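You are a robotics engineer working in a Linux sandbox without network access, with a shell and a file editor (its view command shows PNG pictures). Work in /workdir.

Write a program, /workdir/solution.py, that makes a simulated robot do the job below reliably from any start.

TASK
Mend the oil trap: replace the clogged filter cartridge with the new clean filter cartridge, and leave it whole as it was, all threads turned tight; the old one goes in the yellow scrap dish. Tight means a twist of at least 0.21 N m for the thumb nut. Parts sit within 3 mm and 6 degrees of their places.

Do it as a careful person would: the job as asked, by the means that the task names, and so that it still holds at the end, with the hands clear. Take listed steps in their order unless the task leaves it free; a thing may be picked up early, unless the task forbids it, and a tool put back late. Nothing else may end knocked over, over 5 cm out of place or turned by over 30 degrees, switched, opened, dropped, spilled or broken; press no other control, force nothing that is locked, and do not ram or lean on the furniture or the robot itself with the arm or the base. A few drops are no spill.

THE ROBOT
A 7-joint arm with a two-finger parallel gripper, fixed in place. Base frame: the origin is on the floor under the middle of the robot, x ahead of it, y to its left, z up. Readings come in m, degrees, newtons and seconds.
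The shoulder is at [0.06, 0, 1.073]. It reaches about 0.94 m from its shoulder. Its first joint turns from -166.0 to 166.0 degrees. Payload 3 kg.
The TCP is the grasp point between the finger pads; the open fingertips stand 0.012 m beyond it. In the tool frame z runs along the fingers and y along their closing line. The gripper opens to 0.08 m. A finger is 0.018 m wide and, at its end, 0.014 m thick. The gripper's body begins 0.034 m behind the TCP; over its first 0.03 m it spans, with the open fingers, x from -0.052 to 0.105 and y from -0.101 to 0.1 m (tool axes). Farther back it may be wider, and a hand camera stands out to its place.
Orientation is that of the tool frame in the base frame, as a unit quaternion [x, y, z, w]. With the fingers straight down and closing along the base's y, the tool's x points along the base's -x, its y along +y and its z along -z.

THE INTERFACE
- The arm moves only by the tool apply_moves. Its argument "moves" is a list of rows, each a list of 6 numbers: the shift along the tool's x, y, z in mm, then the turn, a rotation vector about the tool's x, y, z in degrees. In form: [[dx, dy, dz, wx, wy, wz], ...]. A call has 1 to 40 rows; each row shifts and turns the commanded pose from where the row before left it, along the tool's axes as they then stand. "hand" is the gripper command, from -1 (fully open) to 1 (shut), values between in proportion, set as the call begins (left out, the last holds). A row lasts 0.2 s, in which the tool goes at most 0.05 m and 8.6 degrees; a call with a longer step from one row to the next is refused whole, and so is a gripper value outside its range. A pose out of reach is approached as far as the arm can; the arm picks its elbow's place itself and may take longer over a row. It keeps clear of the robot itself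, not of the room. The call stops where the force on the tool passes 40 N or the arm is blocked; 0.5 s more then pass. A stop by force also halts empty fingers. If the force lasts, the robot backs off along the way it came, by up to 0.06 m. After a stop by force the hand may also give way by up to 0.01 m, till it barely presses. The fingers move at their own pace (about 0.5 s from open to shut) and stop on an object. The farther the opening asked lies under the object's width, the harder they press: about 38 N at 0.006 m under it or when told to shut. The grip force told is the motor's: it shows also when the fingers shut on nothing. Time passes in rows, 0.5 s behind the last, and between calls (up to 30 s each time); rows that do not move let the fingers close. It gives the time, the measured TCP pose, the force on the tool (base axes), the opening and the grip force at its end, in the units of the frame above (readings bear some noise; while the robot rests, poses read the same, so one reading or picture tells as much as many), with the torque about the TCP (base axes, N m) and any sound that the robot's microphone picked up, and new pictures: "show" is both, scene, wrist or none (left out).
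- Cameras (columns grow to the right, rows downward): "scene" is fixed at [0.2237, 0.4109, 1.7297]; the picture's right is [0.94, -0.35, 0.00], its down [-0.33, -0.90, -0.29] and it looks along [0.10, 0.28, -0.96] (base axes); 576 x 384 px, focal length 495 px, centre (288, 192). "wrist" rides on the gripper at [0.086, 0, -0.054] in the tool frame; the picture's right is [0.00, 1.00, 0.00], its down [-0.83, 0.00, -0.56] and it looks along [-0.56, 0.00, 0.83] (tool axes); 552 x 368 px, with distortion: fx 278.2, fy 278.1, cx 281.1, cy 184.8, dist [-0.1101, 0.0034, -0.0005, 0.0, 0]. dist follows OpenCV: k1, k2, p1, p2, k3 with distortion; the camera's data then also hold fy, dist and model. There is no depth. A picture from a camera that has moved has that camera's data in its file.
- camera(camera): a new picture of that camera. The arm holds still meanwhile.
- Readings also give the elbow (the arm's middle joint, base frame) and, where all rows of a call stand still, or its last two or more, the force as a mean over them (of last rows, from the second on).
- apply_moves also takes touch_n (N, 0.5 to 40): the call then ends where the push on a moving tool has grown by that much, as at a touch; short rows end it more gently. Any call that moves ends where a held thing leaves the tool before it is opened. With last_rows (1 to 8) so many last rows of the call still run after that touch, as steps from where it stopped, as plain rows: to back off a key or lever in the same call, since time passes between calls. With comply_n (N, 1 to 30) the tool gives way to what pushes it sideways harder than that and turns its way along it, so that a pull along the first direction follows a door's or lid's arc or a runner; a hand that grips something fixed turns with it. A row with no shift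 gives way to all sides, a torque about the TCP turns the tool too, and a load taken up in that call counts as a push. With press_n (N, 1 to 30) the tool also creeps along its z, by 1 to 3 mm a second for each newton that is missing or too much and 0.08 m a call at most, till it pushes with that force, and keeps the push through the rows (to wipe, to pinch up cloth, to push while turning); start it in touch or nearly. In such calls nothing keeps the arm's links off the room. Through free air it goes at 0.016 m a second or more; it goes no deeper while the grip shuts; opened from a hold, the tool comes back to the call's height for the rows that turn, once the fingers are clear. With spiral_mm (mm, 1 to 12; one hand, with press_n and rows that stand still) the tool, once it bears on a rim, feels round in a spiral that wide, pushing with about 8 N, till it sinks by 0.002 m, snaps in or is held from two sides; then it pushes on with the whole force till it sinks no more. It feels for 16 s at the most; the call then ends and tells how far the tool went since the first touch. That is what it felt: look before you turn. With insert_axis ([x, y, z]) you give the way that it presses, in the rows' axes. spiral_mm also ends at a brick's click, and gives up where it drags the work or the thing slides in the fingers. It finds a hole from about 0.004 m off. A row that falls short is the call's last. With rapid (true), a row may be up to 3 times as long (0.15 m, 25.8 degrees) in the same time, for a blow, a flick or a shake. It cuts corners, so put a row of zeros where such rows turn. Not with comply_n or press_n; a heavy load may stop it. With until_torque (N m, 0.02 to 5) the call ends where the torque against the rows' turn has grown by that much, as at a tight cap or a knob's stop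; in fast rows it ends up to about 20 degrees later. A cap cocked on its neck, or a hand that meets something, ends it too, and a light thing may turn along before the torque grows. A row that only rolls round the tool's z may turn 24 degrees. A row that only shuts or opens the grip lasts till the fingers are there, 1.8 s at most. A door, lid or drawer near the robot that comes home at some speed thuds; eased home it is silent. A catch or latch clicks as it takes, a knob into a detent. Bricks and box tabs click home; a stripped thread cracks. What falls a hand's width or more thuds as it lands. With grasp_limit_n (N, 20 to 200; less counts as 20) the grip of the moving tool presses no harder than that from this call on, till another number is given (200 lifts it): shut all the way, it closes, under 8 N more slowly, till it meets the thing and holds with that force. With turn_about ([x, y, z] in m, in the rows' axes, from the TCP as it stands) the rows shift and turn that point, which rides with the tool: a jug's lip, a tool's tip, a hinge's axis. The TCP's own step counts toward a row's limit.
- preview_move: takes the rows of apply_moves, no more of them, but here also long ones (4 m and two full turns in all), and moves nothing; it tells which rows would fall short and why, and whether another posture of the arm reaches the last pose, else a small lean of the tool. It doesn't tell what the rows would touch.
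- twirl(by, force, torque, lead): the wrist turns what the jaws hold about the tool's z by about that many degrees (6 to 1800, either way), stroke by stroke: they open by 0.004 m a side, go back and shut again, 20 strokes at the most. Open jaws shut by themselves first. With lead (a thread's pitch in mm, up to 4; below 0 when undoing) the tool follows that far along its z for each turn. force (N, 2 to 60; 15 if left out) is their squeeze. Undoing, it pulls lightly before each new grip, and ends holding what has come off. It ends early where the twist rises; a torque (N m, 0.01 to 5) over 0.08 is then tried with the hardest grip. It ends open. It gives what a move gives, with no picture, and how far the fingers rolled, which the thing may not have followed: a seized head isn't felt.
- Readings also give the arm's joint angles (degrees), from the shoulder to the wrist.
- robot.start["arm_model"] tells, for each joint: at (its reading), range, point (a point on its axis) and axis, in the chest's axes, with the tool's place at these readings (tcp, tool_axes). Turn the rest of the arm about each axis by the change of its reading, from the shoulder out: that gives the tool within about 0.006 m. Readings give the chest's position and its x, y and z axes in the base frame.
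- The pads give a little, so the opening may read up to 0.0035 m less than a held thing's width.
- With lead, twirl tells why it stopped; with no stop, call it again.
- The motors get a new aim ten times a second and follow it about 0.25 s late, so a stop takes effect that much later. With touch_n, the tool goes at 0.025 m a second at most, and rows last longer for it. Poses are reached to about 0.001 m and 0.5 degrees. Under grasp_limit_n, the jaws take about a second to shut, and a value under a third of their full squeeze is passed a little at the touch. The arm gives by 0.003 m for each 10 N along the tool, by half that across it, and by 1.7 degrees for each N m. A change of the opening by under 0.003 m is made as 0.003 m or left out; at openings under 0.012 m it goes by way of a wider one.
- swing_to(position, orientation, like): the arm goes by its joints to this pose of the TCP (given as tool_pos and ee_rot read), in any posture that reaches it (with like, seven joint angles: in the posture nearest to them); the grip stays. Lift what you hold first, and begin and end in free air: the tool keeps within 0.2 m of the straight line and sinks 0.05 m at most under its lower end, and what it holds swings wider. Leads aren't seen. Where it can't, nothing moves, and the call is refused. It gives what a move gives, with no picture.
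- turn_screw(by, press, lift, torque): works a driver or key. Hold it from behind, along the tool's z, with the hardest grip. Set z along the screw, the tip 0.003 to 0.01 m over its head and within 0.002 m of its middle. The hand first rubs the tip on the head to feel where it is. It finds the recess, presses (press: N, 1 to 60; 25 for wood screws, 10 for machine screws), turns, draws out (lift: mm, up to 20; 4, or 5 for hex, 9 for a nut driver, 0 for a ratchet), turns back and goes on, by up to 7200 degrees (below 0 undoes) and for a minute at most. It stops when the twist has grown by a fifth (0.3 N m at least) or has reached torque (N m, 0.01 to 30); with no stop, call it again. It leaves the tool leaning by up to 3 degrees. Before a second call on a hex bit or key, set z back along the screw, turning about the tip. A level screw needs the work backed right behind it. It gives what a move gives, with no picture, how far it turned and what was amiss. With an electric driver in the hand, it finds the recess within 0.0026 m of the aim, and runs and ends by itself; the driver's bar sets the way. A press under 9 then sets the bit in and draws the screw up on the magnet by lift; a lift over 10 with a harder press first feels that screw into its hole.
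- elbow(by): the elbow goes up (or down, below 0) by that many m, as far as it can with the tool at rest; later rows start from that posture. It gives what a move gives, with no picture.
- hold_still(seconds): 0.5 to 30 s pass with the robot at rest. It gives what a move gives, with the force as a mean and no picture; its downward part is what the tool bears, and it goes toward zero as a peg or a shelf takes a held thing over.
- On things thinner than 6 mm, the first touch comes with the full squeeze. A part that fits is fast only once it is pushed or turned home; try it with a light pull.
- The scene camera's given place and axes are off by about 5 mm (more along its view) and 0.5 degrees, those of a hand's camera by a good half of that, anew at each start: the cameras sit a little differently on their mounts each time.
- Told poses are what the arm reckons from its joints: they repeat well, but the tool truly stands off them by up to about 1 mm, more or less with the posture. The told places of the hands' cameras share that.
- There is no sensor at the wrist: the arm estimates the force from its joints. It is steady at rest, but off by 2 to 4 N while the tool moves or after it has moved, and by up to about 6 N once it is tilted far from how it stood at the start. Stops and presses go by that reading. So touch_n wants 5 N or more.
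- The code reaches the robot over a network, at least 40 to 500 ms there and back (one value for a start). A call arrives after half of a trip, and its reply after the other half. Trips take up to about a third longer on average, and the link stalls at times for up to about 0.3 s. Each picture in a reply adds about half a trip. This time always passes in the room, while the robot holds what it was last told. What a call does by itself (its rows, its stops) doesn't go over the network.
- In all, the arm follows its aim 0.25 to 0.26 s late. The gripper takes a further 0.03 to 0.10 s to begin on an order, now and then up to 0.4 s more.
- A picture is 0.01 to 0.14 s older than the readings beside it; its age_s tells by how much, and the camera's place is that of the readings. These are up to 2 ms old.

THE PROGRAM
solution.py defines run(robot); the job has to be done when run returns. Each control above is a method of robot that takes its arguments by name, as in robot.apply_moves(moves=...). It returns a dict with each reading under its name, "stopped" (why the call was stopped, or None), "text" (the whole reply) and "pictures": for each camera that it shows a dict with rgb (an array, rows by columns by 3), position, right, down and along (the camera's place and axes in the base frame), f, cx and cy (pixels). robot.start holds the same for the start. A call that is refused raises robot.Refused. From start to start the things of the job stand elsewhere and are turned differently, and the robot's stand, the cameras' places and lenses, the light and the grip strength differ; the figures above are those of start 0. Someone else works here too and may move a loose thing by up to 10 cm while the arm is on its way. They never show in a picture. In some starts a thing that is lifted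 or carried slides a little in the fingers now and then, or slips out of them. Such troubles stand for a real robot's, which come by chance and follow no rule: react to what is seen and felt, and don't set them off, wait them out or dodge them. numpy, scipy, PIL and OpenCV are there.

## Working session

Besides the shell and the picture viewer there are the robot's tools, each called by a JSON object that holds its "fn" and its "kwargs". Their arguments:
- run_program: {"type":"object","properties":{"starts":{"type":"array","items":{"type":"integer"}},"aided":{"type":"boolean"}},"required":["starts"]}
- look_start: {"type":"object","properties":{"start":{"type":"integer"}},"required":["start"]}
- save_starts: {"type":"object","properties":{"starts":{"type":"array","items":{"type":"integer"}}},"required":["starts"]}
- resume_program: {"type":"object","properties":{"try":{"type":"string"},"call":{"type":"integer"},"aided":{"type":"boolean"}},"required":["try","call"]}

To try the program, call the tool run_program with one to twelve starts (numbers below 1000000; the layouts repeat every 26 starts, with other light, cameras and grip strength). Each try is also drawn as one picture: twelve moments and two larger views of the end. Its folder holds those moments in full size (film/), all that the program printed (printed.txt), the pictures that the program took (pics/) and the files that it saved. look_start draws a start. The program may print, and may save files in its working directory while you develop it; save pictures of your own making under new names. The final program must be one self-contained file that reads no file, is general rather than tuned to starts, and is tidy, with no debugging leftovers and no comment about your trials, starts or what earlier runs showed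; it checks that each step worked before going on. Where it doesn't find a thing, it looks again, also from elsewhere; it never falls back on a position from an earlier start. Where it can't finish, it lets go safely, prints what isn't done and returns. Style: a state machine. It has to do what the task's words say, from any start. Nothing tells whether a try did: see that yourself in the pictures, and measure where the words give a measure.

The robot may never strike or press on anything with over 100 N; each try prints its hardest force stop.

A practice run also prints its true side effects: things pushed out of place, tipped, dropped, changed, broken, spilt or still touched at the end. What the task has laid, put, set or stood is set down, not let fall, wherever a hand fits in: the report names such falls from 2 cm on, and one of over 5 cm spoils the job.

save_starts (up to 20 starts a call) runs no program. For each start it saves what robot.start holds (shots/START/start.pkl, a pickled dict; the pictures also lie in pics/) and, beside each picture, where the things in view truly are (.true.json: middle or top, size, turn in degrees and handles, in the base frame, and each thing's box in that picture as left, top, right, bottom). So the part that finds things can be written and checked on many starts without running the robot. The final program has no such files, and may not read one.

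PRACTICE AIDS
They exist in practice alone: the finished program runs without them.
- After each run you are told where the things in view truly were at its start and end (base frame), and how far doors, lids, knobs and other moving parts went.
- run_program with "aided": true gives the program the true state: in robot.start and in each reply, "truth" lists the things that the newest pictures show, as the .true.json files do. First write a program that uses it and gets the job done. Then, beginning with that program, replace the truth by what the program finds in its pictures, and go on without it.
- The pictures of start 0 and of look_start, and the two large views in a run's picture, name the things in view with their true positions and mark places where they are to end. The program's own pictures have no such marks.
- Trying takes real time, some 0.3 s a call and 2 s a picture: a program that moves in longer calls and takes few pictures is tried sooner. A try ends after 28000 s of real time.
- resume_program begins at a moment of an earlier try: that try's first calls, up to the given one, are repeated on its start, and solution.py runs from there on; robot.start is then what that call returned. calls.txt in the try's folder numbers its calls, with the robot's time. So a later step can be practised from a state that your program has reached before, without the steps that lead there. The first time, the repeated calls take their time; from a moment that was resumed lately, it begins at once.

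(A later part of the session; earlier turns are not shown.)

```bash
cd /workdir && cat src/e_arm.py src/f_bench.py
```

```text
# ------------------------------------------------------------------- the arm

SHOULDER = np.array([0.06, 0.0, 1.073])
UPPER_ARM, FOREARM = 0.327, 0.393
DOWN = np.diag([-1.0, 1.0, -1.0])
STILL = [0.0] * 6
ROW_UNITS = np.array([1000, 1000, 1000, 1, 1, 1])
FULL_OPENING = 0.08
ROLL_RANGE = (-90, 180)  # headings that the last joint can hold, counted from the arm's own bearing
# Postures: the tool's place (outward and up from the shoulder), and the angles of shoulder, elbow and wrist.
PLAIN = (0.52, 0.0), (-8, 128, 60)
FOLDED = (0.096, 0.332), (-60, 110, 130)


class Trouble(Exception):
    """A step did not work out."""


def tool_axes(heading, pitch=0.0):
    """The tool pointing down with its camera looking along a heading; pitch raises the camera."""
    return turn("z", heading) @ DOWN @ turn("y", pitch)


def azimuth(point):
    return bearing(point - SHOULDER)


def radius(points):
    return length((points - SHOULDER)[..., :2])


def heading_of(tool):
    return bearing(tool[:3, 1]) - 90


def roll_of(tool):
    middle = np.mean(ROLL_RANGE)
    return middle + wrap(heading_of(tool) - azimuth(tool[:3, 3]) - middle)


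def span_to(tool):
    """The way from the shoulder to the wrist, along the tool's axis and across it."""
    shoulder = carry(inverse(tool), SHOULDER)
    return np.array([-shoulder[2] - 0.207, length(shoulder[:2]) - 0.088])


def overreach(tool):
    """How far a pose of the tool lies beyond the stretched arm."""
    return length(span_to(tool)) - 0.712


def backbend(tool):
    """Degrees by which the hand is bent outward from the forearm."""
    span = length(span_to(tool))
    return np.degrees(np.arccos(min(1, (FOREARM ** 2 + span ** 2 - UPPER_ARM ** 2) / (2 * FOREARM * span)))) \
        - bearing(span_to(tool))


def drawn_in(tool):
    """The pose itself, or the next one toward the robot that is in reach."""
    return frame(-max(0, overreach(tool)) * 1.1 * turn("z", azimuth(tool[:3, 3]))[:, 0]) @ tool


def in_reach(tool):
    return overreach(tool) <= 0 and backbend(tool) < 12 and lean(tool) > 114 \
        and ROLL_RANGE[0] <= roll_of(tool) <= ROLL_RANGE[1]


def row_between(pose, other):
    return (step_between(pose, other) * ROW_UNITS).tolist()


def rows_between(start, goal, step):
    """Rows along a straight line, turning the way round that the last joint allows."""
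    begin, end = (azimuth(pose[:3, 3]) + roll_of(pose) for pose in (start, goal))
    end = begin + wrap(end - begin) if close_by(start, goal, np.inf, 20) else end
    tilt = turn("z", -begin) @ start[:3, :3]
    swing = Rotation.from_matrix(tilt.T @ turn("z", -end) @ goal[:3, :3]).as_rotvec(degrees=True)
    shift = (goal - start)[:3, 3]
    count = int(max(length(shift) / step, (abs(end - begin) + length(swing)) / 8)) + 1
    poses = [frame(start[:3, 3] + share * shift, turn("z", begin + share * (end - begin)) @ tilt)
             @ nudge(np.r_[0, 0, 0, share * swing]) for share in np.arange(1, count) / count]
    poses = [start, *(map(drawn_in, poses) if step > 0.01 else poses), goal]
    return [row_between(*pair) for pair in zip(poses, poses[1:])]


class Arm:
    """The moves of the arm and the gripper; aim is the commanded pose and pose the measured one."""

    def __init__(self, robot):
        self.robot = robot
        self.note(robot.start)
        self.aim = self.pose
        self.cramped = False  # whether its posture has kept the arm from a pose

    def note(self, reading):
        self.reading = reading
        self.pose = frame(reading["tool_pos"], Rotation.from_quat(reading["ee_rot"]).as_matrix())
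        self.width = reading["width"]
        last_joint = reading["joint angles"][-1]
        self.roll = wrap(roll_of(self.pose) + last_joint) - last_joint

    def send(self, rows, **options):
        """Runs the rows; tells whether none of them was stopped."""
        for first in range(0, len(rows), 40):
            self.note(self.robot.apply_moves(moves=rows[first:first + 40], **options))
            self.cramped |= "out of reach" in self.reading["text"]
            if self.reading["stopped"] or "press_n" in options:
                self.aim = self.pose
                return not self.reading["stopped"]
        for row in rows:
            self.aim = self.aim @ nudge(row / ROW_UNITS)
        return True

    def rows_through(self, poses, step):
        """Rows from the aim through the poses, with a pause at each corner."""
        rows = []
        for start, goal in zip([self.aim, *poses], poses):
            rows += [STILL] * 2 * bool(rows) + rows_between(start, goal, step)
        return rows

    def trim(self):
        """The arm follows its aim with some play; in free air, half of the difference is taken for drift."""
        self.aim = blend(self.aim, self.pose, 0.5)

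    def go(self, *poses, step=0.035):
        """Goes through free air."""
        free = self.send(self.rows_through(poses, step))
        if free and not close_by(self.pose, poses[-1], 0.0015, 1):
            self.aim = self.pose
            free = self.send(self.rows_through(poses[-1:], 0.01))
        if not free or not close_by(self.pose, poses[-1], 0.004, 3):
            self.aim = self.pose
            raise Trouble(f"the arm did not get where it was sent ({self.reading['stopped'] or 'out of reach'})")
        self.cramped = False
        self.trim()

    def swing(self, way, posture):
        """Goes by the joints into a posture that points along a bearing; tells whether there was a way."""
        (out, up), (shoulder, elbow, wrist) = posture
        roll = np.clip(roll_of(self.pose), 0, 90)
        axes = Rotation.from_matrix(turn("z", way + roll - heading_of(self.pose)) @ self.pose[:3, :3])
        try:
            self.note(self.robot.swing_to(position=(SHOULDER + turn("z", way) @ (out, 0, up)).tolist(),
                                          orientation=axes.as_quat().tolist(),
                                          like=[way, shoulder, 0, elbow, 0, wrist, -roll]))
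        except self.robot.Refused:
            return False
        self.aim = self.pose
        return True

    def straighten(self, way):
        """Swings the arm from a high pose into its plain posture, pointing along a bearing. Where the camera's
        mast bars the way, the arm folds up over its shoulder to get past it."""
        self.cramped = False
        if not self.swing(way, PLAIN) \
                and any(self.swing(azimuth(self.pose[:3, 3]) + aside, FOLDED) for aside in (0, 25, -25)):
            self.swing(way, PLAIN)

    def feel(self, goal, force=7, slow=0.0):
        """Goes until something is touched, the last stretch slowly; tells whether it was."""
        for _ in range(3):
            shift = (self.aim - goal)[:3, 3]
            near = frame(shift * min(1.0, slow / max(length(shift), 1e-9))) @ goal
            if not self.send(rows_between(self.aim, near, 0.005) + rows_between(near, goal, 0.002), touch_n=force):
                return True
            if close_by(self.pose, goal, 0.006):
                self.trim()
                return False
            self.aim = self.pose
        return True

    def fingers(self, opening, squeeze=200, then=()):
        """Sets the opening, waits for the fingers, and then runs the rows."""
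        return self.send([STILL, *then], hand=max(-1, 1 - 2 * opening / FULL_OPENING), grasp_limit_n=squeeze)

    def rolling(self, degrees, rise=0.0):
        """Rows that turn the tool about its own axis, anticlockwise from above, and raise it."""
        count = int(abs(degrees) / 24.001) + 1
        return [[0.0, 0.0, float(-rise * 1000 / count), 0.0, 0.0, float(-degrees / count)]] * count


# ----------------------------------------------------------------- the bench

HAND_ROOM = 0.005  # the least room that a planned pose leaves round the hand
MAT_MARGIN = 0.075  # the mat under the board shows round it by this much at most
LEAFLET_FOOT = 0.19  # the leaflet stands at least this far behind the board's middle
LYING = turn("y", 90)
STAND_UP_PITCH = -28.0
BAR_OFFSETS = (0, 0.03, -0.03, 0.05, -0.05)  # from its middle, at which the loose bar may be gripped or touched
ROLLS = np.arange(ROLL_RANGE[0] + 5, ROLL_RANGE[1], 10)  # that are tried where the hand is free to turn


def thinned(places):
    """The first places, and ever fewer of the later ones."""
    return places[np.unique(np.geomspace(1, len(places) + 1, 150).astype(int))[:-1] - 1]


def nearest_first(places, here):
    turned = np.abs(wrap(bearing(places[:, :3, 0].T) - bearing(here[:3, 0])))
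    return places[np.argsort(length((places - here)[:, :3, 3]) + 0.0007 * turned)]


class Thing:
    """A thing of the job. It rests on the bench, sits on the trap or is in the hand."""

    def __init__(self, name, shape, width=0.0, grip_height=0.0, seat=None, squeeze=200):
        self.name, self.shape, self.width, self.grip_height = name, shape, width, grip_height
        self.seat, self.squeeze = None if seat is None else frame(seat), squeeze
        self.holder, self.local = None, None
        self.fallen_at = None  # where it has dropped out of the fingers
        self.outlined = not shape.glass  # whether its edges tell where the trap is, as they do until it is taken off

    @property
    def pose(self):
        """None as long as the thing has not been seen."""
        if self.holder is None:
            return self.local
        return None if self.holder.pose is None else self.holder.pose @ self.local

    @property
    def middle(self):
        return carry(self.pose, self.shape.middle)

    @property
    def lying(self):
        return lean(self.pose) > 45

    @property
    def fallen(self):
        return self.fallen_at is not None

    def is_endwise(self, tool):
        """Whether the fingers of a tool close on its end faces."""
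        return abs(tool[:3, 1] @ self.pose[:3, 2]) > 0.7

    def width_for(self, tool):
        return self.shape.height if self.is_endwise(tool) else self.width

    def opening_for(self, tool):
        return min(FULL_OPENING, self.width_for(tool) + (0.019 if self.shape.glass else 0.014))

    def follow(self, tool, pose):
        """Where a tool belongs now that was placed for the thing at another pose."""
        if self.shape.round and not self.lying:
            return frame((self.pose - pose)[:3, 3]) @ tool
        return self.pose @ inverse(pose) @ tool

    def put(self, pose, holder=None):
        self.holder, self.local = holder, pose if holder is None else inverse(holder.pose) @ pose

    @contextmanager
    def supposed_at(self, place):
        actual = self.holder, self.local
        self.put(place)
        yield
        self.holder, self.local = actual

    def is_part_of(self, thing):
        return thing is self or thing is self.holder


class Bench:
    """What is known of the things, and the choice of grips and places that this allows."""

    def __init__(self):
        self.board = Thing("board", BOARD)
        self.dish = Thing("scrap dish", DISH)
        self.trap = Thing("oil trap", BASE, 0.026, BAR_SEAT + 0.0135)
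        self.clean = Thing("clean cartridge", CLEAN, 0.038, 0.041, UP * RECESS_FLOOR, 25)
        self.clogged = Thing("clogged cartridge", CLOGGED, 0.038, 0.041, UP * RECESS_FLOOR, 25)
        self.bowl = Thing("bowl", BOWL, 0.058, 0.049, UP * RECESS_FLOOR, 25)
        self.bar = Thing("clamp bar", BAR, 0.026, 0.0135, UP * BAR_SEAT)
        self.nuts = [Thing(name, NUT, 0.028, 0.0145, (side * STUD_SPACING, 0, NUT_SEAT))
                     for name, side in (("first thumb nut", -1), ("second thumb nut", 1))]
        for part in (self.clogged, self.bowl, self.bar, *self.nuts):
            part.holder, part.local = self.trap, part.seat
        self.things = [self.dish, self.trap, self.clean, self.clogged, self.bowl, self.bar, *self.nuts]
        self.mat_views = []
        self.blocked = []  # shapes and poses at which setting a thing down has failed
        self.barred = []  # leaning poses of the tool that the arm could not get into

    def others(self, thing):
        """The shapes and poses of all known things but this one and its parts."""
        return [(other.shape, other.pose) for other in self.things
                if not other.is_part_of(thing) and other.pose is not None]

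    def whole(self, thing):
        """A thing's shape with the parts that sit on it."""
        shape = thing.shape
        for part in self.things:
            if part.holder is thing:
                shape = shape.with_part(part.shape, part.local, part.outlined)
        return shape

    def fixtures(self, thing):
        """The board's peg, and the leaflet as near as it can be with the thing in front of it."""
        foot = LEAFLET_FOOT
        if thing.holder is None and thing.pose is not None:
            foot = max(foot, carry(inverse(self.board.pose) @ thing.pose, thing.shape.skin)[:, 1].max() + 0.006)
        return [(PEG, self.board.pose), (LEAFLET, self.board.pose @ frame((0, foot, 0)))]

    def obstacles(self, thing):
        """What a thing and the hand at it keep clear of, with the clogged cartridge's future place."""
        to_come = self.dish_places()[:1] if self.clogged.holder is self.trap and thing is not self.clogged else []
        return self.others(thing) + self.fixtures(thing) + [(CLOGGED, place) for place in to_come]

    def inside(self, thing, points):
        """How far inside a thing's footprint the points lie."""
        return -thing.shape.solids[0].beside(carry(inverse(thing.pose), points))

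    def floor(self, points, thing=None):
        """The height of what a thing would stand on at these points."""
        height = BOARD_TOP - BOARD_THICKNESS * (self.inside(self.board, points) < -0.008)
        if thing not in (None, self.dish, self.trap):
            ledges = [(self.trap, BLOCK_TOP), (self.bar, BAR.height)] * thing.fallen
            for support, top in [(self.dish, DISH_FLOOR), *ledges]:
                if support.pose is not None and support is not thing:
                    height = np.where(self.inside(support, points) > 0, support.pose[2, 3] + top, height)
        return height

    def on_mat(self, points):
        """Whether a picture has shown the bare mat at these points."""
        return np.max([view.sample(view.project(points), view.painted(mint)) for view in self.mat_views], 0) > 0.5

    def room(self, thing, tool, opening=None):
        """The room round the open hand at a thing, counted up to 2 cm."""
        hand = hand_shape(opening or thing.opening_for(tool))
        skin = carry(tool, hand.skin)
        behind_tips = skin[hand.skin[:, 2] < -0.03]
        gaps = [gap(hand, tool, shape, pose) for shape, pose in [*self.obstacles(thing), (BOARD, self.board.pose)]
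                if carry(pose, shape.skin)[:, 2].max() > skin[:, 2].min()
                and length((pose - tool)[:2, 3]) < shape.span + 0.16]
        return min(0.02, (behind_tips[:, 2] - self.floor(behind_tips)).min(), *gaps)

    def roomiest(self, thing, tools, roll=45, opening=None):
        """Those poses of the tool that are in reach and leave room, the best first."""
        rated = [(self.room(thing, tool, opening), tool) for tool in tools
                 if in_reach(tool) and not any(close_by(tool, barred, 0.08, 20) for barred in self.barred)]
        rated.sort(key=lambda pair: abs(roll_of(pair[1]) - roll) * 2e-5 - pair[0])
        return [tool for room, tool in rated if room >= HAND_ROOM]

    def grip(self, thing, heading, pitch):
        """The tool's pose for gripping a thing; a lying one is taken near its top or by both ends, by the upright
        hand with the fingertips higher than the board's peg."""
        axes = tool_axes(heading, pitch)
        if thing.lying:
            above_axis = 0.0025 if abs(pitch) > 5 else max(0.0025, 0.0235 - thing.shape.span)
            along = thing.shape.middle if thing.is_endwise(axes) else (thing.shape.height - 0.017) * UP
            return frame(carry(thing.pose, along) - above_axis * axes[:, 2], axes)
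        height = max(thing.grip_height, 0.0135 + 0.009 * abs(np.sin(np.radians(pitch))))
        return frame(thing.pose[:3, 3] + height * UP, axes)

    def grips(self, thing, steepest=40):
        """The grips that a thing allows where it is, the most upright first."""
        if thing.lying:
            headings = bearing(thing.pose[:3, 2]) + np.arange(0, 360, 180 if thing.shape.glass else 90)
        elif thing.shape.round:
            headings = azimuth(thing.middle) + ROLLS
        else:
            headings = bearing(thing.pose[:3, 0]) + np.array([0, 180])
        offsets = BAR_OFFSETS if thing is self.bar and thing.holder is None else [0]
        for pitch, offset in product(range(0, (10 if thing is self.trap else steepest) + 1, 10), offsets):
            tools = [frame(offset * thing.pose[:3, 0]) @ self.grip(thing, heading, way)
                     for heading in headings for way in {pitch, -pitch}]
            yield from (tool for tool in self.roomiest(thing, tools)
                        if gap(hand_shape(thing.opening_for(tool)), tool, thing.shape, thing.pose) > 0.003)

    def touches(self, thing):
        """The poses at which one fingertip of the wide open hand lies on a thing, the most upright first."""
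        for pitch, offset in product((0, 20, -20, 40, -40, 55), [0] if thing.shape.round else BAR_OFFSETS):
            top, headings = carry(thing.pose, (offset, 0, thing.shape.height)), azimuth(thing.middle) + ROLLS
            if thing.lying:
                top = thing.middle + thing.shape.span * UP
                headings = bearing(thing.pose[:3, 2]) + np.arange(0, 360, 180 if pitch else 10)
            tips = [(-0.009 * np.sign(pitch), side * (FULL_OPENING / 2 + 0.007), FINGERTIP) for side in (-1, 1)]
            tools = [frame(top, tool_axes(heading, pitch)) @ inverse(frame(tip))
                     for heading in headings for tip in tips]
            yield from self.roomiest(thing, tools, opening=FULL_OPENING)[:12]

    def standing_grips(self, thing):
        """The grip, if there is one, from which a quarter turn of the hand stands a lying thing up."""
        return self.roomiest(thing, [self.grip(thing, bearing(-thing.pose[:3, 2]), STAND_UP_PITCH)])

    def laying_grips(self, thing):
        """The grips from which a quarter turn of the hand lays a standing thing down."""
        headings = azimuth(thing.middle) + ROLLS
        return self.roomiest(thing, [self.grip(thing, heading, STAND_UP_PITCH + 90) for heading in headings])

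    def handy(self, thing):
        """Whether a thing stands where the upright hand can take it."""
        return not thing.lying and next(self.grips(thing, 0), None) is not None

    def holds(self, thing, held, goal, roll=45):
        """The tool's poses that bring a thing, held so, to a goal; the best first."""
        spins = [0]
        if thing.shape.round and lean(goal) < 45:
            spins = roll - roll_of(goal @ inverse(held)) + np.arange(0, 360, 10)
        tools = [goal @ frame(axes=axes) @ inverse(held) for axes in yawed(spins)]
        return self.roomiest(thing, tools, roll, thing.opening_for(thing.pose @ inverse(held)))

    def hold_like(self, thing, goal, tool):
        """The hold nearest to this pose of the tool that brings a held thing to a goal."""
        if thing.shape.round and lean(goal) < 45:
            goal = goal @ upright(0, 0, 0, heading_of(tool) - heading_of(goal @ inverse(thing.local)))
        return goal @ inverse(thing.local)

    def places(self, thing, lying=False, taken=()):
        """Free, level places for a thing on the board or the mat, the roomiest first."""
        shape = thing.shape
        points = grid(self.board.pose[:3, 3], 0.36, 0.01)
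        points[:, 2] = self.floor(points)
        points = points[(radius(points) > 0.4) & (radius(points) < 0.78)]
        turns = [0] if shape.round and not lying else range(0, 360, 15)
        places = posed(points, yawed(turns, LYING if lying else np.eye(3)))
        if lying:
            places = frame(UP * shape.span) @ places @ frame(-shape.middle)
        outline = carry_all(places, shape.skin[::len(shape.skin) // 24])
        depth = self.inside(self.board, outline)
        surroundings = outline + 0.012 * (outline - outline.mean(1, keepdims=True)) / shape.span
        surroundings[..., 2] = BOARD_TOP - BOARD_THICKNESS
        on_mat = (depth.max(1) < -0.01) & (depth.min(1) > -MAT_MARGIN) & self.on_mat(surroundings).all(1)
        room = np.where(on_mat, 0.025, np.minimum(0.05, 3 * depth.min(1)))
        places, outline, room = places[room > 0.02], outline[room > 0.02], room[room > 0.02]
        for other, pose in [*self.obstacles(thing), *self.blocked, *taken]:
            points = carry(inverse(pose), outline)
            for solid in other.solids:
                room = np.minimum(room, (solid.distance if lean(pose) > 45 else solid.beside)(points).min(1))
        far = np.maximum(radius(places[:, :3, 3]) - 0.7, 0)
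        order = np.argsort(0.01 * length((places - self.trap.pose)[:, :2, 3]) + 0.3 * far - room)
        return places[order[room[order] > 0.012]]

    def parking(self, thing, lying=False):
        """Places for a held thing that leave room for the parts still to come off, and for the clean cartridge."""
        taken = []
        for part in (self.bar, self.bowl):
            if part.holder is self.trap:
                taken += [(part.shape, place) for place in self.places(part, taken=taken)[:1]]
        waiting = self.clean.holder is None and self.clean.pose is not None and self.handy(self.clean)
        for places in (self.places(thing, lying, taken), self.places(thing, lying)):
            for place in thinned(places):
                tools = self.holds(thing, thing.local, place, roll_of(thing.holder.pose))
                with thing.supposed_at(place):
                    usable = tools and self.room(thing, tools[0]) > 2 * HAND_ROOM \
                        and (not lying or self.standing_grips(thing)) and (not waiting or self.handy(self.clean))
                if usable:
                    yield place

    def dish_places(self):
        """Places for a cartridge on the dish's floor, from its middle toward the robot."""
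        inward = -turn("z", azimuth(self.dish.middle))[:, 0]
        feet = self.dish.pose[:3, 3] + DISH_FLOOR * UP + np.outer([0, 0.01, 0.02, 0.03], inward)
        return [frame(foot) for foot in feet if self.inside(self.dish, foot) > 0.032]

    def stud_reach(self, pose):
        return radius(carry(pose, [nut.seat[:3, 3] for nut in self.nuts])).max()

    def way_is_free(self, thing, place, fixed=()):
        """Whether a thing can go straight to a place without coming closer to the other things or the fixed ones."""
        path = [blend(thing.pose, place, share) for share in np.linspace(0, 1, 7)]
        for other in [*self.others(thing), *fixed]:
            gaps = [gap(thing.shape, pose, *other) for pose in path]
            if gaps[-1] < 0.003 or min(gaps) < min(0.008, gaps[0], gaps[-1]) - 0.001:
                return False
        return True

    def can_slide(self, thing, place):
        """Whether a thing can slide straight to a place, staying on the board or on the mat."""
        depth, present = (self.inside(self.board, carry(pose, thing.shape.skin)).min() for pose in (place, thing.pose))
        if underside(thing.shape, place) > BOARD_TOP - BOARD_THICKNESS / 2:
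            return depth > min(0, present) and self.inside(self.board, carry(place, thing.shape.middle)) > 0.01 \
                and self.way_is_free(thing, place, self.fixtures(thing))
        return depth > -MAT_MARGIN and self.way_is_free(thing, place, [*self.fixtures(thing), (BOARD, self.board.pose)])

    def trap_place(self):
        """The nearest place for the trap at which both nuts are well in reach."""
        here, footprint = self.trap.pose, BASE.solids[0].rim(0, 0.02)[0]
        for place in nearest_first(posed(grid(here[:3, 3], 0.16, 0.01), yawed(range(-24, 25, 8), here[:3, :3])), here):
            if self.stud_reach(place) < 0.78 and self.inside(self.board, carry(place, footprint)).min() > 0.003 \
                    and all(gap(BASE, place, *obstacle) > 0.02 for obstacle in self.obstacles(self.trap)) \
                    and self.way_is_free(self.trap, place):
                return place
        raise Trouble("there is no free place for the trap within reach")

    def way_out(self, thing):
        """A touch on a thing's top, and the nearest place where it is easily gripped to which that can draw it.
        A lying thing is drawn lengthways, so that it does not roll."""
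        here, touches = thing.pose, [*islice(self.touches(thing), 40)]
        points = grid(here[:3, 3], 0.15, 0.012)
        if thing.lying:
            points = carry(here, np.outer(np.arange(-0.15, 0.15, 0.008), UP))
        for place in nearest_first(posed(points, [here[:3, :3]]), here):
            if touches and self.can_slide(thing, place):
                with thing.supposed_at(place):
                    room = max((self.room(thing, grip) for grip in self.grips(thing, 40 * thing.lying)), default=0)
                if room > (1.4 if thing.lying else 2) * HAND_ROOM:
                    shifts = [frame((place - here)[:3, 3] * share) for share in np.linspace(1, 0.1, 7)]
                    for touch in touches:
                        if all(self.roomiest(thing, [shift @ touch], opening=FULL_OPENING) for shift in shifts):
                            return touch, place
        raise Trouble(f"the hand cannot get at the {thing.name}")
```

```bash
cd /workdir && cat src/g_eyes.py src/i_nuts.py
```

```text
# ------------------------------------------------------------------ the eyes

SURROUNDINGS = Solid(0, 0, (0.39, 0.21), at=(0, -0.025))  # where things are looked for, in the board's frame
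ROLLING_ROOM = 0.05  # a thing that has fallen is looked for so much farther out
SEARCH_STEP = 2.5  # px between the poses that a search tries
WIDE_STEP = 0.004  # the least distance between them in a wide search
BOARD_BRIGHTNESS = (80, 120)  # grey levels of the board for which the paints are made
SURE, FOUND = 0.85, 0.6  # shares of a shape's crisp support: no need to look further; enough to go by


class Eyes:
    """Finds the things in the cameras' pictures and notes their poses."""

    def __init__(self, robot, arm, bench):
        self.robot, self.arm, self.bench = robot, arm, bench
        self.corrections = {"scene": np.eye(4), "wrist": np.eye(4)}  # of the cameras' told places
        self.gains = {"scene": 1.0, "wrist": 1.0}
        self.depth_doubt = 0.006  # of the hand's camera, until it is calibrated

    def view(self, camera="wrist"):
        view = View(self.robot.camera(camera=camera)["pictures"][camera])
        view.pose = view.pose @ self.corrections[camera]
        view.gain = self.gains[camera] = self.gain_for(view) or self.gains[camera]
        return view

    def gain_for(self, view):
        """The gain that gives the board its usual brightness; None where too little of it shows."""
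        if self.bench.board.pose is None:
            return None
        pixels = view.project(carry(self.bench.board.pose, BOARD.spots))
        if view.covers(pixels).sum() < 16:
            return None
        light = np.percentile(view.sample(pixels[None, view.covers(pixels)])[..., 1], 40) + 1
        return float(np.clip(light, *BOARD_BRIGHTNESS) / light)

    def blockers(self, view, thing):
        """What may stand between a camera and a thing: the other things, and the hand or its fingers."""
        rides = close_by(view.pose, self.arm.pose, 0.15, np.inf)
        hand = Shape(finger_solids(self.arm.width)) if rides else hand_shape(FULL_OPENING)
        return [(hand, self.arm.pose), *self.bench.others(thing)]

    def best(self, view, thing, poses, spread, axes=np.eye(3), wary=False):
        """Support, as a share of a crisp one, and pose of the best fit that begins at one of the poses."""
        fits, shape = [(0.0, None)], self.bench.whole(thing)
        for pose in poses:
            yaws = not shape.round or lean(pose) > 45
            support, pose = settle(view, shape, pose, np.multiply(spread, (1, 1, 1, 1, 1, yaws)), axes,
                                   self.blockers(view, thing))
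            if wary and thing.shape in (CLEAN, CLOGGED, BOWL):
                support *= view.stands_out(shape, inverse(view.pose) @ pose[None])[0]
            fits.append((support, pose))
        support, pose = max(fits, key=lambda pair: pair[0])
        return support / shape.crisp, pose

    def match_board(self, view):
        ray = view.pose[:3, 2]
        centre = view.pose[:3, 3] + ray * (BOARD_TOP - view.pose[2, 3]) / ray[2]
        rough = likeliest(view, BOARD, posed(grid(centre, 0.6, 0.02), yawed(range(0, 180, 6))), 5, 0.07, False)
        poses = [pose for near in rough for pose in likeliest(
            view, BOARD, posed(grid(near[:3, 3], 0.04, 0.004), yawed(range(-10, 11), near[:3, :3])), 1)]
        return self.best(view, self.bench.board, poses, (0.01, 0.01, 0, 0, 0, 3))

    def find_board(self, view):
        fits = []
        for gain in (1.0, 0.6, 1.6):
            view.gain = gain
            fits.append(self.match_board(view))
        support, pose = max(fits, key=lambda pair: pair[0])
        if support < FOUND:
            return False
        self.bench.board.put(pose if pose[:3, 1] @ (pose[:3, 3] - SHOULDER) > 0 else pose @ upright(0, 0, 0, 180))
        view.gain = self.gain_for(view) or 1.0
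        self.bench.mat_views.append(view)
        return True

    def stances(self, view, thing, centre, step, swing):
        """For each way in which a thing can rest: its attitudes, and how high its middle then is."""
        shape = thing.shape
        if not shape.round:
            turns = np.arange(-swing, swing, np.degrees(step / shape.span))
            return [(yawed(turns, np.eye(3) if thing.pose is None else turn("z", bearing(thing.pose[:3, 0]))),
                     shape.middle[2])]
        stances = [([np.eye(3)], shape.middle[2])]
        if shape in (CLEAN, CLOGGED) or shape is BOWL and (thing.fallen or thing.lying):
            turns = bearing(view.pose[:3, 3] - centre) + np.arange(-90, 90, np.degrees(step / shape.middle[2]))
            stances.append((yawed(turns, LYING), shape.span))
        return stances

    def search(self, view, thing, centre, reach, swing=90):
        """Support and pose of the best match for a thing at rest within reach of a point."""
        bench, shape, wide = self.bench, self.bench.whole(thing), reach > 0.05
        fine = SEARCH_STEP * length(view.pose[:3, 3] - centre) / view.focal[0]
        step = max(fine, WIDE_STEP * wide)
        points = grid(centre, reach, step)
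        points[:, 2] = bench.floor(points, thing)
        points = points[SURROUNDINGS.beside(carry(inverse(bench.board.pose), points)) < ROLLING_ROOM * thing.fallen]
        others = [other for other in bench.things if other.pose is not None and other is not bench.dish
                  and other.holder is not self.arm and not other.is_part_of(thing)]
        hand, tool = self.blockers(view, thing)[0]
        into = inverse(tool)
        points = points[~(hand.hides(carry(into, points + shape.middle), carry(into, view.pose[:3, 3]), 0.005) & wide)]
        for other in others * (thing is not bench.trap):
            middles, eye = (carry(inverse(other.pose), point) for point in (points + shape.middle, view.pose[:3, 3]))
            points = points[(other.shape.distance(middles) > 0.005) & ~(other.shape.hides(middles, eye) & wide)]
        doubt = self.depth_doubt * (fine < 0.003)
        points = np.vstack([points + UP * height for height in np.unique(np.arange(-2, 3) * doubt * (not wide))])
        coarse = view.shrunk(fine / step)
        poses = [self.same_way(thing, pose) for attitudes, height in self.stances(view, thing, centre, step, swing)
                 for pose in likeliest(coarse, shape, posed(points + UP * height, attitudes) @ frame(-shape.middle),
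                                       *((12, shape.span / 4) if wide else (4,)))
                 if all(gap(shape, pose, other.shape, other.pose) > -0.004 for other in others)]
        return self.best(view, thing, poses, (0.005, 0.005, doubt, 0, 0, 5), wary=wide)

    def match(self, view, thing, centre=None, reach=0.13):
        """Support and pose of a thing where it was or, unless it is plainly there, round about."""
        fits = [(0.0, None)]
        if thing.pose is not None:
            starts = [frame(shift) @ thing.pose for shift in grid(0, 0.003 * thing.shape.glass, 0.002)]
            fits.append(self.best(view, thing, starts, (0.003, 0.003, self.depth_doubt, 0, 0, 2)))
            if fits[-1][0] < SURE or self.depth_doubt:
                fits.append(self.search(view, thing, thing.middle, 0.02, 8))
        if max(support for support, _ in fits) < (FOUND if thing.shape.glass else SURE):
            fits.append(self.search(view, thing, thing.middle if centre is None else centre, reach))
        return max(fits, key=lambda pair: pair[0])

    def spot(self, view, thing, centre=None, reach=0.13):
        """Notes where a thing shows, and gives the support; 0 where it does not show."""
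        support, pose = self.match(view, thing, centre, reach)
        if support < FOUND:
            return 0.0
        thing.put(pose)
        return support

    def same_way(self, thing, pose):
        """A lying thing's top is the end that it was, or the end that points away from where it has toppled."""
        if lean(pose) < 45:
            return pose
        origin = next(place for place in (thing.fallen_at, thing.pose, self.bench.board.pose) if place is not None)
        top = origin[:3, 2] if lean(origin) > 45 else carry(pose, thing.shape.middle) - origin[:3, 3]
        return pose if pose[:3, 2] @ top > 0 else pose @ frame(2 * thing.shape.middle, turn("x", 180))

    def see_held(self, view, thing):
        """Notes how a thing sits in the fingers. Its weight may have drawn it down; that it has been knocked askew
        is believed only where nothing else fits."""
        if thing.shape.glass:
            return
        tool, spread = self.arm.pose, (0.0005, 0.0005, 0.0015, 0.3, 0.5, 0.3)
        sunk = posed(np.outer(np.arange(-0.002, 0.018, 0.001), -tool[2, :3] * (1, 0, 1)), [np.eye(3)])
        shifts = product(np.arange(-0.012, 0.0121, 0.001), [0], np.arange(-0.006, 0.018, 0.001))
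        askew = posed(np.array(list(shifts)), [turn("y", angle) for angle in range(-24, 25, 2)])
        support, pose = self.best(view, thing, [thing.pose], spread, tool[:3, :3])
        for changes, least in ((sunk, FOUND), (askew, SURE)):
            if changes is sunk or support < SURE:
                starts = likeliest(view, thing.shape, tool @ changes @ thing.local, 3, 0.002)
                other_support, other_pose = self.best(view, thing, starts, spread, tool[:3, :3])
                if other_support > max(least, support + 0.08):
                    support, pose = other_support, other_pose
        if support >= FOUND:
            thing.put(pose, self.arm)

    def see_seated(self, view, part):
        """Whether a part shows where it is thought to sit on the trap."""
        support, pose = self.best(view, part, [part.pose], (0.001, 0.001, 0.001, 0, 0, 1))
        return support >= FOUND and close_by(pose, part.pose, 0.003)

    def see_fallen_in(self, view, part):
        """Whether a fallen part shows on its seat or caught a little above it; notes where."""
        trap = self.bench.trap
        seat = trap.pose @ part.seat
        starts = [raised(seat, height) for height in np.arange(0, 0.02, 0.0035)]
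        support, pose = self.best(view, part, starts, (0.002, 0.002, 0.002, 0, 0, 1))
        if support < FOUND or length((pose - seat)[:2, 3]) > 0.006:
            return False
        part.put(pose, trap)
        return True

    def gauge(self, looks, nut):
        """Where a nut is on its stud, from views on different sides of it; None if it does not show."""
        def placed(view):
            return lambda x: inverse(view.pose) @ frame(x) @ nut.pose

        sightings = [Sighting(view, NUT, placed(view), [(shape, inverse(view.pose) @ pose) for shape, pose in blockers])
                     for view, blockers in looks]
        fits = []
        for start in 0.0025 * np.vstack([np.zeros(3), np.eye(3), -np.eye(3)]):
            shift = fit(sightings, [0.003] * 3, (6, 4, 2, 2), start)
            fits.append((np.mean([sighting.support(shift) for sighting in sightings]), shift))
        support, shift = max(fits, key=lambda pair: pair[0])
        return frame(shift) @ nut.pose if support >= FOUND * NUT.crisp else None

    def calibrate(self, looks):
        """Finds how the hand's camera really sits, from views of the trap and where each of them puts it."""
        trap = self.bench.trap
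        slopes = np.vstack([np.hstack([-view.pose[:3, :3], np.eye(3)[:, :2]]) for view, _ in looks])
        rough = np.linalg.lstsq(slopes, np.concatenate([pose[:3, 3] - UP * BOARD_TOP for _, pose in looks]), None)[0]
        start = upright(*rough[3:], BOARD_TOP, bearing(trap.pose[:3, 0]))

        def block(x):
            return start @ upright(x[6], x[7], 0, x[8])

        def placed(view):
            return lambda x: inverse(view.pose @ nudge(x[:6])) @ block(x)

        sightings = [Sighting(view, self.bench.whole(trap), placed(view)) for view, _ in looks]
        x = fit(sightings, [0.005] * 3 + [0.3] * 3 + [0.003, 0.003, 2], (8, 6, 4, 3, 2, 2), np.r_[rough[:3], [0] * 6])
        if min(sighting.support(x) for sighting in sightings) < FOUND * BASE.crisp:
            return False
        self.corrections["wrist"] = self.corrections["wrist"] @ nudge(x[:6])
        self.depth_doubt = 0.0
        trap.put(block(x))
        for view, _ in looks:
            view.pose = view.pose @ nudge(x[:6])
            self.bench.mat_views.append(view)
        return True

    def align_scene(self, shift):
        """Moves the scene camera, and what it has found, by its error."""
        view = self.bench.mat_views[0]
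        self.corrections["scene"] = self.corrections["scene"] @ frame(view.pose[:3, :3].T @ shift)
        view.pose = frame(shift) @ view.pose
        for thing in (self.bench.board, self.bench.dish, self.bench.clean):
            if thing.pose is not None:
                thing.put(frame(shift) @ thing.pose)


# ------------------------------------------------------------------ the nuts

STROKE_ROLLS = (-75, 165)  # a stroke turns the hand from one of these rolls to the other
STROKE = STROKE_ROLLS[1] - STROKE_ROLLS[0]
# N m, all above the 0.21 asked for. Where the fingers slip on a tight nut, the next one is tried.
CHECKING_TORQUES = (0.27, 0.24, 0.24, 0.225, 0.225)
TIGHTENING_TORQUES = (0.3, 0.3, 0.3, *CHECKING_TORQUES)


def height_of(nut):
    """How far above its seat a nut is on its stud."""
    return (nut.local - nut.seat)[2, 3]


class Threads:
    """Turns the thumb nuts stroke by stroke, and follows their height with the hand's camera."""

    def __init__(self, handling):
        self.handling = handling
        self.arm, self.bench, self.eyes = handling.arm, handling.bench, handling.eyes
        self.seats_gauged = set()
        self.centred = True  # whether the last stroke ran true

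    def reach_round(self, nut, roll):
        self.handling.reach_round(nut, lambda: [self.bench.grip(nut, azimuth(nut.middle) + roll, 0)])

    def swing(self, nut, roll):
        """Opens the fingers and turns them round the nut."""
        self.arm.fingers(nut.width + 0.012, then=self.arm.rolling(roll - self.arm.roll))

    def gauge(self, nut, rolls):
        """Measures a nut from both ends of a stroke, and centres the fingers on it."""
        looks = []
        for roll in rolls:
            self.swing(nut, roll)
            view = self.eyes.view()
            looks.append((view, self.eyes.blockers(view, nut)))
        pose = self.eyes.gauge(looks, nut)
        if pose is None:
            raise Trouble(f"the {nut.name} does not show on its stud")
        shift = (pose - nut.pose)[:3, 3]
        self.bench.trap.put(frame(shift * (1, 1, 0)) @ self.bench.trap.pose)
        nut.local = raised(nut.local, shift[2])
        if nut.name not in self.seats_gauged:
            self.seats_gauged.add(nut.name)
            nut.seat = nut.local
        self.arm.go(self.bench.grip(nut, heading_of(self.arm.aim), 0))

    def stroke(self, nut, degrees, press=0.0):
        """Grips the nut and turns it, anticlockwise from above, along its thread."""
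        rise, push = degrees / 360 * THREAD_PITCH, [[0.0, 0.0, 1000 * press, 0.0, 0.0, 0.0]] * bool(press)
        free = self.arm.fingers(0, then=push + self.arm.rolling(degrees, rise) + list(np.negative(push).tolist()))
        if not free or not self.handling.grasps(nut):
            self.handling.release(nut)
            raise Trouble(f"the {nut.name} does not turn")
        nut.local = raised(nut.local, rise)
        self.centred = length((self.arm.pose - self.arm.aim)[:2, 3]) < 0.002

    def comes_off(self, nut):
        """Grips the nut and pulls lightly; if it follows, it is in the hand."""
        self.arm.fingers(0)
        start, gripping = self.arm.aim, self.arm.pose
        self.arm.send(rows_between(start, raised(start, 0.003), 0.002))
        if (self.arm.pose - gripping)[2, 3] > 0.0022 and self.handling.grasps(nut):
            nut.holder, nut.local, nut.fallen_at = self.arm, inverse(gripping) @ nut.pose, None
            return True
        self.arm.send(rows_between(self.arm.aim, start, 0.002))
        return False

    def undo(self, nut):
        """Turns a nut off its stud and ends with it in the hand."""
        self.reach_round(nut, STROKE_ROLLS[1])
        for count in range(18):
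            if count % 3 and self.centred:
                self.swing(nut, STROKE_ROLLS[0])
            else:
                self.gauge(nut, STROKE_ROLLS[::-1])
            if height_of(nut) > THREAD_LENGTH - THREAD_PITCH / 4 and self.comes_off(nut):
                return
            self.stroke(nut, STROKE)
        self.handling.release(nut)
        raise Trouble(f"the {nut.name} does not come off its thread")

    def run_down(self, nut, height):
        """Turns a nut down its stud to a height above its seat; it is pressed until the thread has taken."""
        self.reach_round(nut, STROKE_ROLLS[0])
        taken = False
        for count in range(24):
            if count % 3 and self.centred and taken:
                self.swing(nut, STROKE_ROLLS[1])
            else:
                self.gauge(nut, STROKE_ROLLS)
                taken = height_of(nut) < THREAD_LENGTH - THREAD_PITCH / 2
            degrees = (height_of(nut) - height) / THREAD_PITCH * 360
            if degrees > 20:
                self.stroke(nut, -min(degrees, STROKE), 0.0 if taken else 0.0015)
            if degrees <= STROKE:
                return self.handling.release(nut)
        self.handling.release(nut)
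        raise Trouble(f"the {nut.name} does not go down its thread")

    def tighten(self, nut, torques):
        """Turns a nut on until the wrist feels one of the torques."""
        for torque in torques:
            self.reach_round(nut, STROKE_ROLLS[0])
            self.gauge(nut, STROKE_ROLLS)
            reply = self.arm.robot.twirl(by=180, lead=1000 * THREAD_PITCH, torque=torque, force=15)
            self.arm.note(reply)
            self.handling.withdraw()
            self.swing(nut, np.clip(self.arm.roll, *STROKE_ROLLS))
            if "rose to the torque" in reply["text"] and height_of(nut) < 2 * THREAD_PITCH:
                nut.local = nut.seat
                return
        raise Trouble(f"the {nut.name} has not come tight")
```

```bash
cd /workdir && cat src/h_hand.py
```

```text
# -------------------------------------------------------------- the handling

CLEAR_HEIGHT = BOARD_TOP + 0.14  # what travels above this passes over everything on the board
LOOKOUT_HEIGHT = BOARD_TOP + 0.27
GUARD_FORCE, TOUCH_FORCE, RUBBING_FORCE, DRAGGING_FORCE = 11, 7, 10, 7
SPIRAL_RADIUS = 0.004
WIDTH_TOLERANCE, REST_TOLERANCE, HOME_TOLERANCE = 0.005, 0.005, 0.0025


class Handling:
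    """Picks things up, sets them down and seats them; it looks before each of these and checks after it."""

    def __init__(self, robot):
        self.arm, self.bench = Arm(robot), Bench()
        self.eyes = Eyes(robot, self.arm, self.bench)
        self.missing = None  # the thing that the last search has not found

    @property
    def held(self):
        return next((thing for thing in self.bench.things if thing.holder is self.arm), None)

    def grasps(self, thing):
        return abs(self.arm.width - thing.width_for(self.arm.pose)) < WIDTH_TOLERANCE

    def release(self, thing):
        self.arm.fingers(thing.opening_for(self.arm.pose))

    def check_hold(self):
        if self.held and not self.grasps(self.held):
            raise Trouble(f"the {self.held.name} has slipped out of the fingers")

    def hover(self, tool, height=CLEAR_HEIGHT):
        """The pose, raised where needed so that the hand and what it holds are above a height."""
        lowest = underside(hand_shape(FULL_OPENING), tool)
        if self.held:
            lowest = min(lowest, underside(self.held.shape, tool @ self.held.local))
        return raised(tool, max(0.0, height - lowest))

    def travel(self, goal):
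        """Goes straight up until all is clear, and then to a pose that is just as clear."""
        clear = self.hover(self.arm.aim)
        self.arm.go(*[clear] * (not close_by(clear, self.arm.aim)), goal)
        self.check_hold()

    def withdraw(self, height=CLEAR_HEIGHT):
        """Goes straight up with care, from wherever the hand has come to be."""
        self.arm.aim = self.arm.pose
        self.arm.feel(self.hover(self.arm.aim, height), 2 * GUARD_FORCE)

    def straighten(self, aside=0):
        """Brings the arm into its plain posture, well above the things, pointing at the board or aside of it."""
        self.withdraw(LOOKOUT_HEIGHT)
        if close_by(self.hover(self.arm.pose, LOOKOUT_HEIGHT), self.arm.pose, 0.03):
            toward = self.arm if self.bench.board.pose is None else self.bench.board
            self.arm.straighten(azimuth(toward.pose[:3, 3]) + aside)

    def descend(self, goal):
        """Moves over a pose, and comes straight down to it with care."""
        self.arm.go(raised(goal, self.arm.aim[2, 3] - goal[2, 3]))
        touched = self.arm.feel(goal, GUARD_FORCE)
        self.check_hold()
        if touched and self.arm.cramped and lean(goal) < 170:
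            self.bench.barred.append(goal)
        if touched:
            raise Trouble("something is in the way of the hand")

    def lookout(self, point, roll):
        """A high pose of the tool from which the hand's camera sees all round a point."""
        axes = tool_axes(azimuth(point) + roll)
        return drawn_in(self.hover(frame(point + 0.09 * axes[:, 0], axes), LOOKOUT_HEIGHT))

    def look_down(self, thing, point, roll):
        self.travel(self.lookout(point, roll))
        return self.eyes.spot(self.eyes.view(), thing, point, 0.15)

    def seek(self, thing):
        """Looks for a thing from above, first where it was and then all over the board and round it. A doubtful
        sighting counts once a look from another side bears it out."""
        last, self.missing = thing.pose, None
        views = [] if last is None else [(thing.middle, roll) for roll in (0, 110, -80)]
        tiles = carry(self.bench.board.pose, [(x, y, 0) for x in (0, 0.25, -0.25) for y in (-0.11, 0.08)])
        for point, roll in views + [(point, 0) for point in tiles]:
            support = self.look_down(thing, point, roll)
            if support >= SURE and not thing.shape.glass:
                return
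            if support:
                seen = thing.middle
                if self.look_down(thing, seen, 0 if roll else 110) and length(thing.middle - seen) < 0.01:
                    return
            thing.put(last)
        self.missing = thing
        raise Trouble(f"the {thing.name} is not to be found")

    def reach_round(self, thing, grips):
        """Brings the open fingers round a thing, with the first of the grips; follows it if it has been moved."""
        sighted = thing.holder or thing
        for attempt in range(4):
            grip, pose = next(iter(grips()), None), thing.pose
            if grip is None:
                raise Trouble(f"the hand cannot get at the {thing.name}")
            self.arm.fingers(thing.opening_for(grip))
            self.travel(drawn_in(self.hover(grip)))
            if not self.eyes.spot(self.eyes.view(), sighted):
                self.seek(sighted)
            elif close_by(thing.follow(grip, pose), grip):
                grip, pose = thing.follow(grip, pose), thing.pose
                self.descend(grip)
                if thing.holder is None and thing is not self.bench.trap and not thing.shape.glass:
                    support, seen = self.eyes.match(self.eyes.view(), thing)
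                    if support >= SURE:
                        thing.put(seen)
                    elif support < FOUND and attempt == 0:
                        continue
                if close_by(thing.follow(grip, pose), grip, 0.005):
                    return
        raise Trouble(f"the {thing.name} does not stay where it is seen")

    def clasp(self, thing):
        """Shuts the fingers on a thing, which that brings between their middles."""
        self.arm.fingers(0, thing.squeeze)
        if not self.grasps(thing):
            self.release(thing)
            raise Trouble(f"the fingers have missed the {thing.name}")
        thing.put(thing.pose, self.arm)
        thing.local[1, 3] -= carry(thing.local, thing.shape.middle)[1]
        thing.fallen_at = None

    def pick(self, thing, grips=None):
        """Takes a thing up, unless it is in the hand already; a part is drawn off the trap with care."""
        if self.held is thing:
            return
        mounted = thing.holder is self.bench.trap
        self.reach_round(thing, grips or (lambda: self.bench.grips(thing)))
        self.clasp(thing)
        if mounted and self.arm.feel(raised(self.arm.aim, 0.03), GUARD_FORCE + 2):
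            raise Trouble(f"the {thing.name} does not come off")

    def line_up(self, thing, goals, target=None):
        """Carries a held thing over the first of the goals that it can be brought to, and sees it and the target
        in one picture. Gives the goal and the tool's pose for it."""
        for _ in range(4):
            ways = ((goal, tool) for goal in goals()
                    for tool in self.bench.holds(thing, thing.local, goal, roll_of(self.arm.pose))[:1])
            goal, tool = next(ways, (None, None))
            if goal is None:
                raise Trouble(f"the {thing.name} cannot be brought to its place as it is held")
            self.travel(drawn_in(self.hover(tool)))
            goal = self.aim_anew(thing, goal, target)
            if goal is None:
                self.seek(target)
            elif close_by(self.bench.hold_like(thing, goal, tool), tool):
                return goal, self.bench.hold_like(thing, goal, tool)
        raise Trouble(f"the {thing.name} cannot be lined up with its place")

    def aim_anew(self, thing, goal, target):
        """Sees how a thing is held, and gives the goal as the target now stands; None if that does not show."""
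        view = self.eyes.view()
        self.eyes.see_held(view, thing)
        if target is None:
            return goal
        local = inverse(target.pose) @ goal
        return target.pose @ local if self.eyes.spot(view, target) else None

    def lower(self, thing, goal, tool):
        """Lowers a held thing until it touches, or clearly below the goal; gives how far above the goal it is."""
        self.arm.go(raised(tool, self.arm.aim[2, 3] - tool[2, 3]))
        self.arm.feel(raised(tool, -0.009), TOUCH_FORCE, slow=0.017)
        self.check_hold()
        return (thing.pose - goal)[2, 3]

    def let_go(self, thing, pose, holder=None):
        """Opens the fingers, rises, and sees that the thing has stayed behind."""
        in_hand, thing.outlined = thing.local, False
        self.release(thing)
        thing.put(pose, holder)
        self.travel(self.hover(self.arm.aim))
        view = self.eyes.view()
        if holder is None and self.eyes.spot(view, thing) \
                or holder and self.eyes.spot(view, holder) and self.eyes.see_seated(view, thing):
            return
        self.arm.fingers(0, thing.squeeze)
        if self.grasps(thing):
            thing.holder, thing.local = self.arm, in_hand
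            raise Trouble(f"the {thing.name} has stuck to a finger")
        self.release(thing)
        self.seek(holder or thing)
        if holder and not self.eyes.see_seated(self.eyes.view(), thing):
            self.trace(thing)
            raise Trouble(f"the {thing.name} has not stayed in its place")

    def set_down(self, thing, goals, target=None):
        """Sets a held thing down at a goal; glass may touch early, having slid in the fingers unseen."""
        goal, tool = self.line_up(thing, goals, target)
        if not -REST_TOLERANCE < self.lower(thing, goal, tool) < REST_TOLERANCE + 0.015 * thing.shape.glass:
            self.bench.blocked.append((thing.shape, goal))
            raise Trouble(f"the {thing.name} does not come to rest at its place")
        self.let_go(thing, goal)

    def park(self, thing, lying=False):
        self.set_down(thing, lambda: self.bench.parking(thing, lying))

    def carry_trap(self, place):
        """Carries the whole trap by its bar straight to a place, just above the board."""
        arm, trap = self.arm, self.bench.trap
        self.pick(trap, lambda: (grip for grip in self.bench.grips(trap)
                                 if in_reach(place @ inverse(trap.pose) @ grip)))
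        tool = place @ inverse(trap.pose) @ arm.pose
        arm.send(arm.rows_through([raised(arm.aim, 0.013), raised(tool, 0.013)], 0.008))
        self.check_hold()
        arm.send(rows_between(arm.aim, raised(arm.aim, -0.013), 0.002))
        self.let_go(trap, upright(*trap.pose[:2, 3], place[2, 3], bearing(trap.pose[:3, 0])))

    def drag(self, thing):
        """Draws a thing that the fingers cannot get round into the open, pressing on it with one of their tips."""
        arm, start = self.arm, thing.pose
        touch, place = self.bench.way_out(thing)
        arm.fingers(FULL_OPENING)
        self.travel(drawn_in(self.hover(touch)))
        if self.eyes.spot(self.eyes.view(), thing) and close_by(thing.pose, start, 0.004, np.inf):
            touch = frame((thing.pose - start)[:3, 3]) @ touch
            self.descend(raised(touch, 0.008))
            if arm.feel(raised(touch, -0.005), TOUCH_FORCE, slow=0.013):
                arm.send(rows_between(arm.aim, frame((place - start)[:3, 3]) @ arm.aim, 0.004),
                         press_n=DRAGGING_FORCE, insert_axis=(-touch[2, :3]).tolist())
                thing.put(place)
            self.withdraw()
        if not self.eyes.spot(self.eyes.view(), thing):
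            self.seek(thing)

    def shift(self, thing):
        """Moves a thing to a better place; a lying one is stood up there if the grip allows it."""
        bench = self.bench
        if thing.holder is None and next(bench.grips(thing), None) is None:
            return self.drag(thing)
        self.pick(thing, lambda: thing.lying and bench.standing_grips(thing) or bench.grips(thing))
        self.park(thing, lying=thing.shape.round and next(bench.parking(thing), None) is None)

    def lay_over(self, thing):
        """Lays a thing down that stands on its head, so that it can be stood up the right way."""
        self.pick(thing, lambda: self.bench.laying_grips(thing))
        middle = thing.shape.middle
        thing.local = frame(carry(thing.local, middle), tool_axes(0, STAND_UP_PITCH).T @ LYING) @ frame(-middle)
        self.park(thing, lying=True)

    def fetch(self, thing, goals):
        """Takes a thing with a grip that can bring it to one of the goals, if need be by way of free places."""
        def serves(held):
            balanced = thing.shape.round or abs(inverse(held)[0, 3]) < 0.02
            return balanced and any(self.bench.holds(thing, held, goal) for goal in goals())

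        def grips():
            return (grip for grip in self.bench.grips(thing) if serves(inverse(grip) @ thing.pose))

        for _ in range(4):
            if serves(thing.local) if self.held is thing else next(grips(), None) is not None:
                break
            self.shift(thing)
        self.pick(thing, grips)

    def trace(self, thing):
        """Finds a thing that has slipped out of the fingers: back on the trap, or lying about."""
        trap, last = self.bench.trap, thing.pose
        thing.put(upright(*thing.middle[:2], BOARD_TOP, bearing(last[:3, 0])))
        thing.fallen_at = None if thing is trap else thing.pose
        self.release(thing)
        self.travel(self.hover(self.arm.aim))
        if thing.seat is not None and length((trap.pose @ thing.seat - last)[:2, 3]) < 0.03:
            view = self.eyes.view()
            if self.eyes.spot(view, trap) and self.eyes.see_fallen_in(view, thing):
                return
        self.seek(thing)

    def put_down_here(self, thing):
        """Lowers what the hand holds until something bears it, and lets go of it there."""
        depth = underside(thing.shape, thing.pose) - BOARD_TOP + 0.02
        if not self.arm.feel(raised(self.arm.aim, -depth), TOUCH_FORCE, slow=0.03):
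            raise Trouble(f"nothing bears the {thing.name}")
        thing.put(thing.pose)
        self.release(thing)

    def rub_home(self, part, goal):
        """Presses a part that has met a rim, and rubs it round in a widening spiral; tells whether it sank home."""
        start, angles = self.arm.aim, np.arange(0, 1441, 36)
        home = min(goal[2, 3] + HOME_TOLERANCE, part.pose[2, 3] - 0.002)
        path = [frame(SPIRAL_RADIUS * angle / angles[-1] * turn("z", angle)[:, 0]) @ start for angle in angles]
        rows = [row_between(*pair) for pair in zip(path, path[1:])]
        for first in range(0, len(rows), 4):
            self.arm.send(rows[first:first + 4], press_n=RUBBING_FORCE, insert_axis=(-start[2, :3]).tolist())
            self.check_hold()
            if part.pose[2, 3] < home:
                self.arm.send([STILL] * 2, press_n=RUBBING_FORCE / 2, insert_axis=(-start[2, :3]).tolist())
                return True
        return False

    def seat(self, part, entry, rest=0.0, push=0):
        """Puts a part on the trap. Above its seat, it first meets the trap at entry and comes to lie at rest."""
        trap = self.bench.trap

        def goals():
            return [raised(trap.pose @ part.seat, rest)]

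        if part.holder is trap and not part.fallen:
            return
        self.fetch(part, goals)
        goal, tool = self.line_up(part, goals, trap)
        self.descend(raised(tool, entry - rest + 0.01))
        goal = self.aim_anew(part, goal, trap)
        if goal is None or not close_by(self.bench.hold_like(part, goal, tool), tool):
            raise Trouble(f"the {part.name} is no longer over its seat")
        height = self.lower(part, goal, self.bench.hold_like(part, goal, tool))
        if height < -REST_TOLERANCE or height > HOME_TOLERANCE and not self.rub_home(part, goal):
            self.withdraw()
            self.park(part)
            raise Trouble(f"the {part.name} has not gone home, and is to be gripped afresh")
        if push:
            self.arm.feel(raised(self.arm.aim, -0.012), push - TOUCH_FORCE, slow=0.012)
        self.let_go(part, goal, trap)
```

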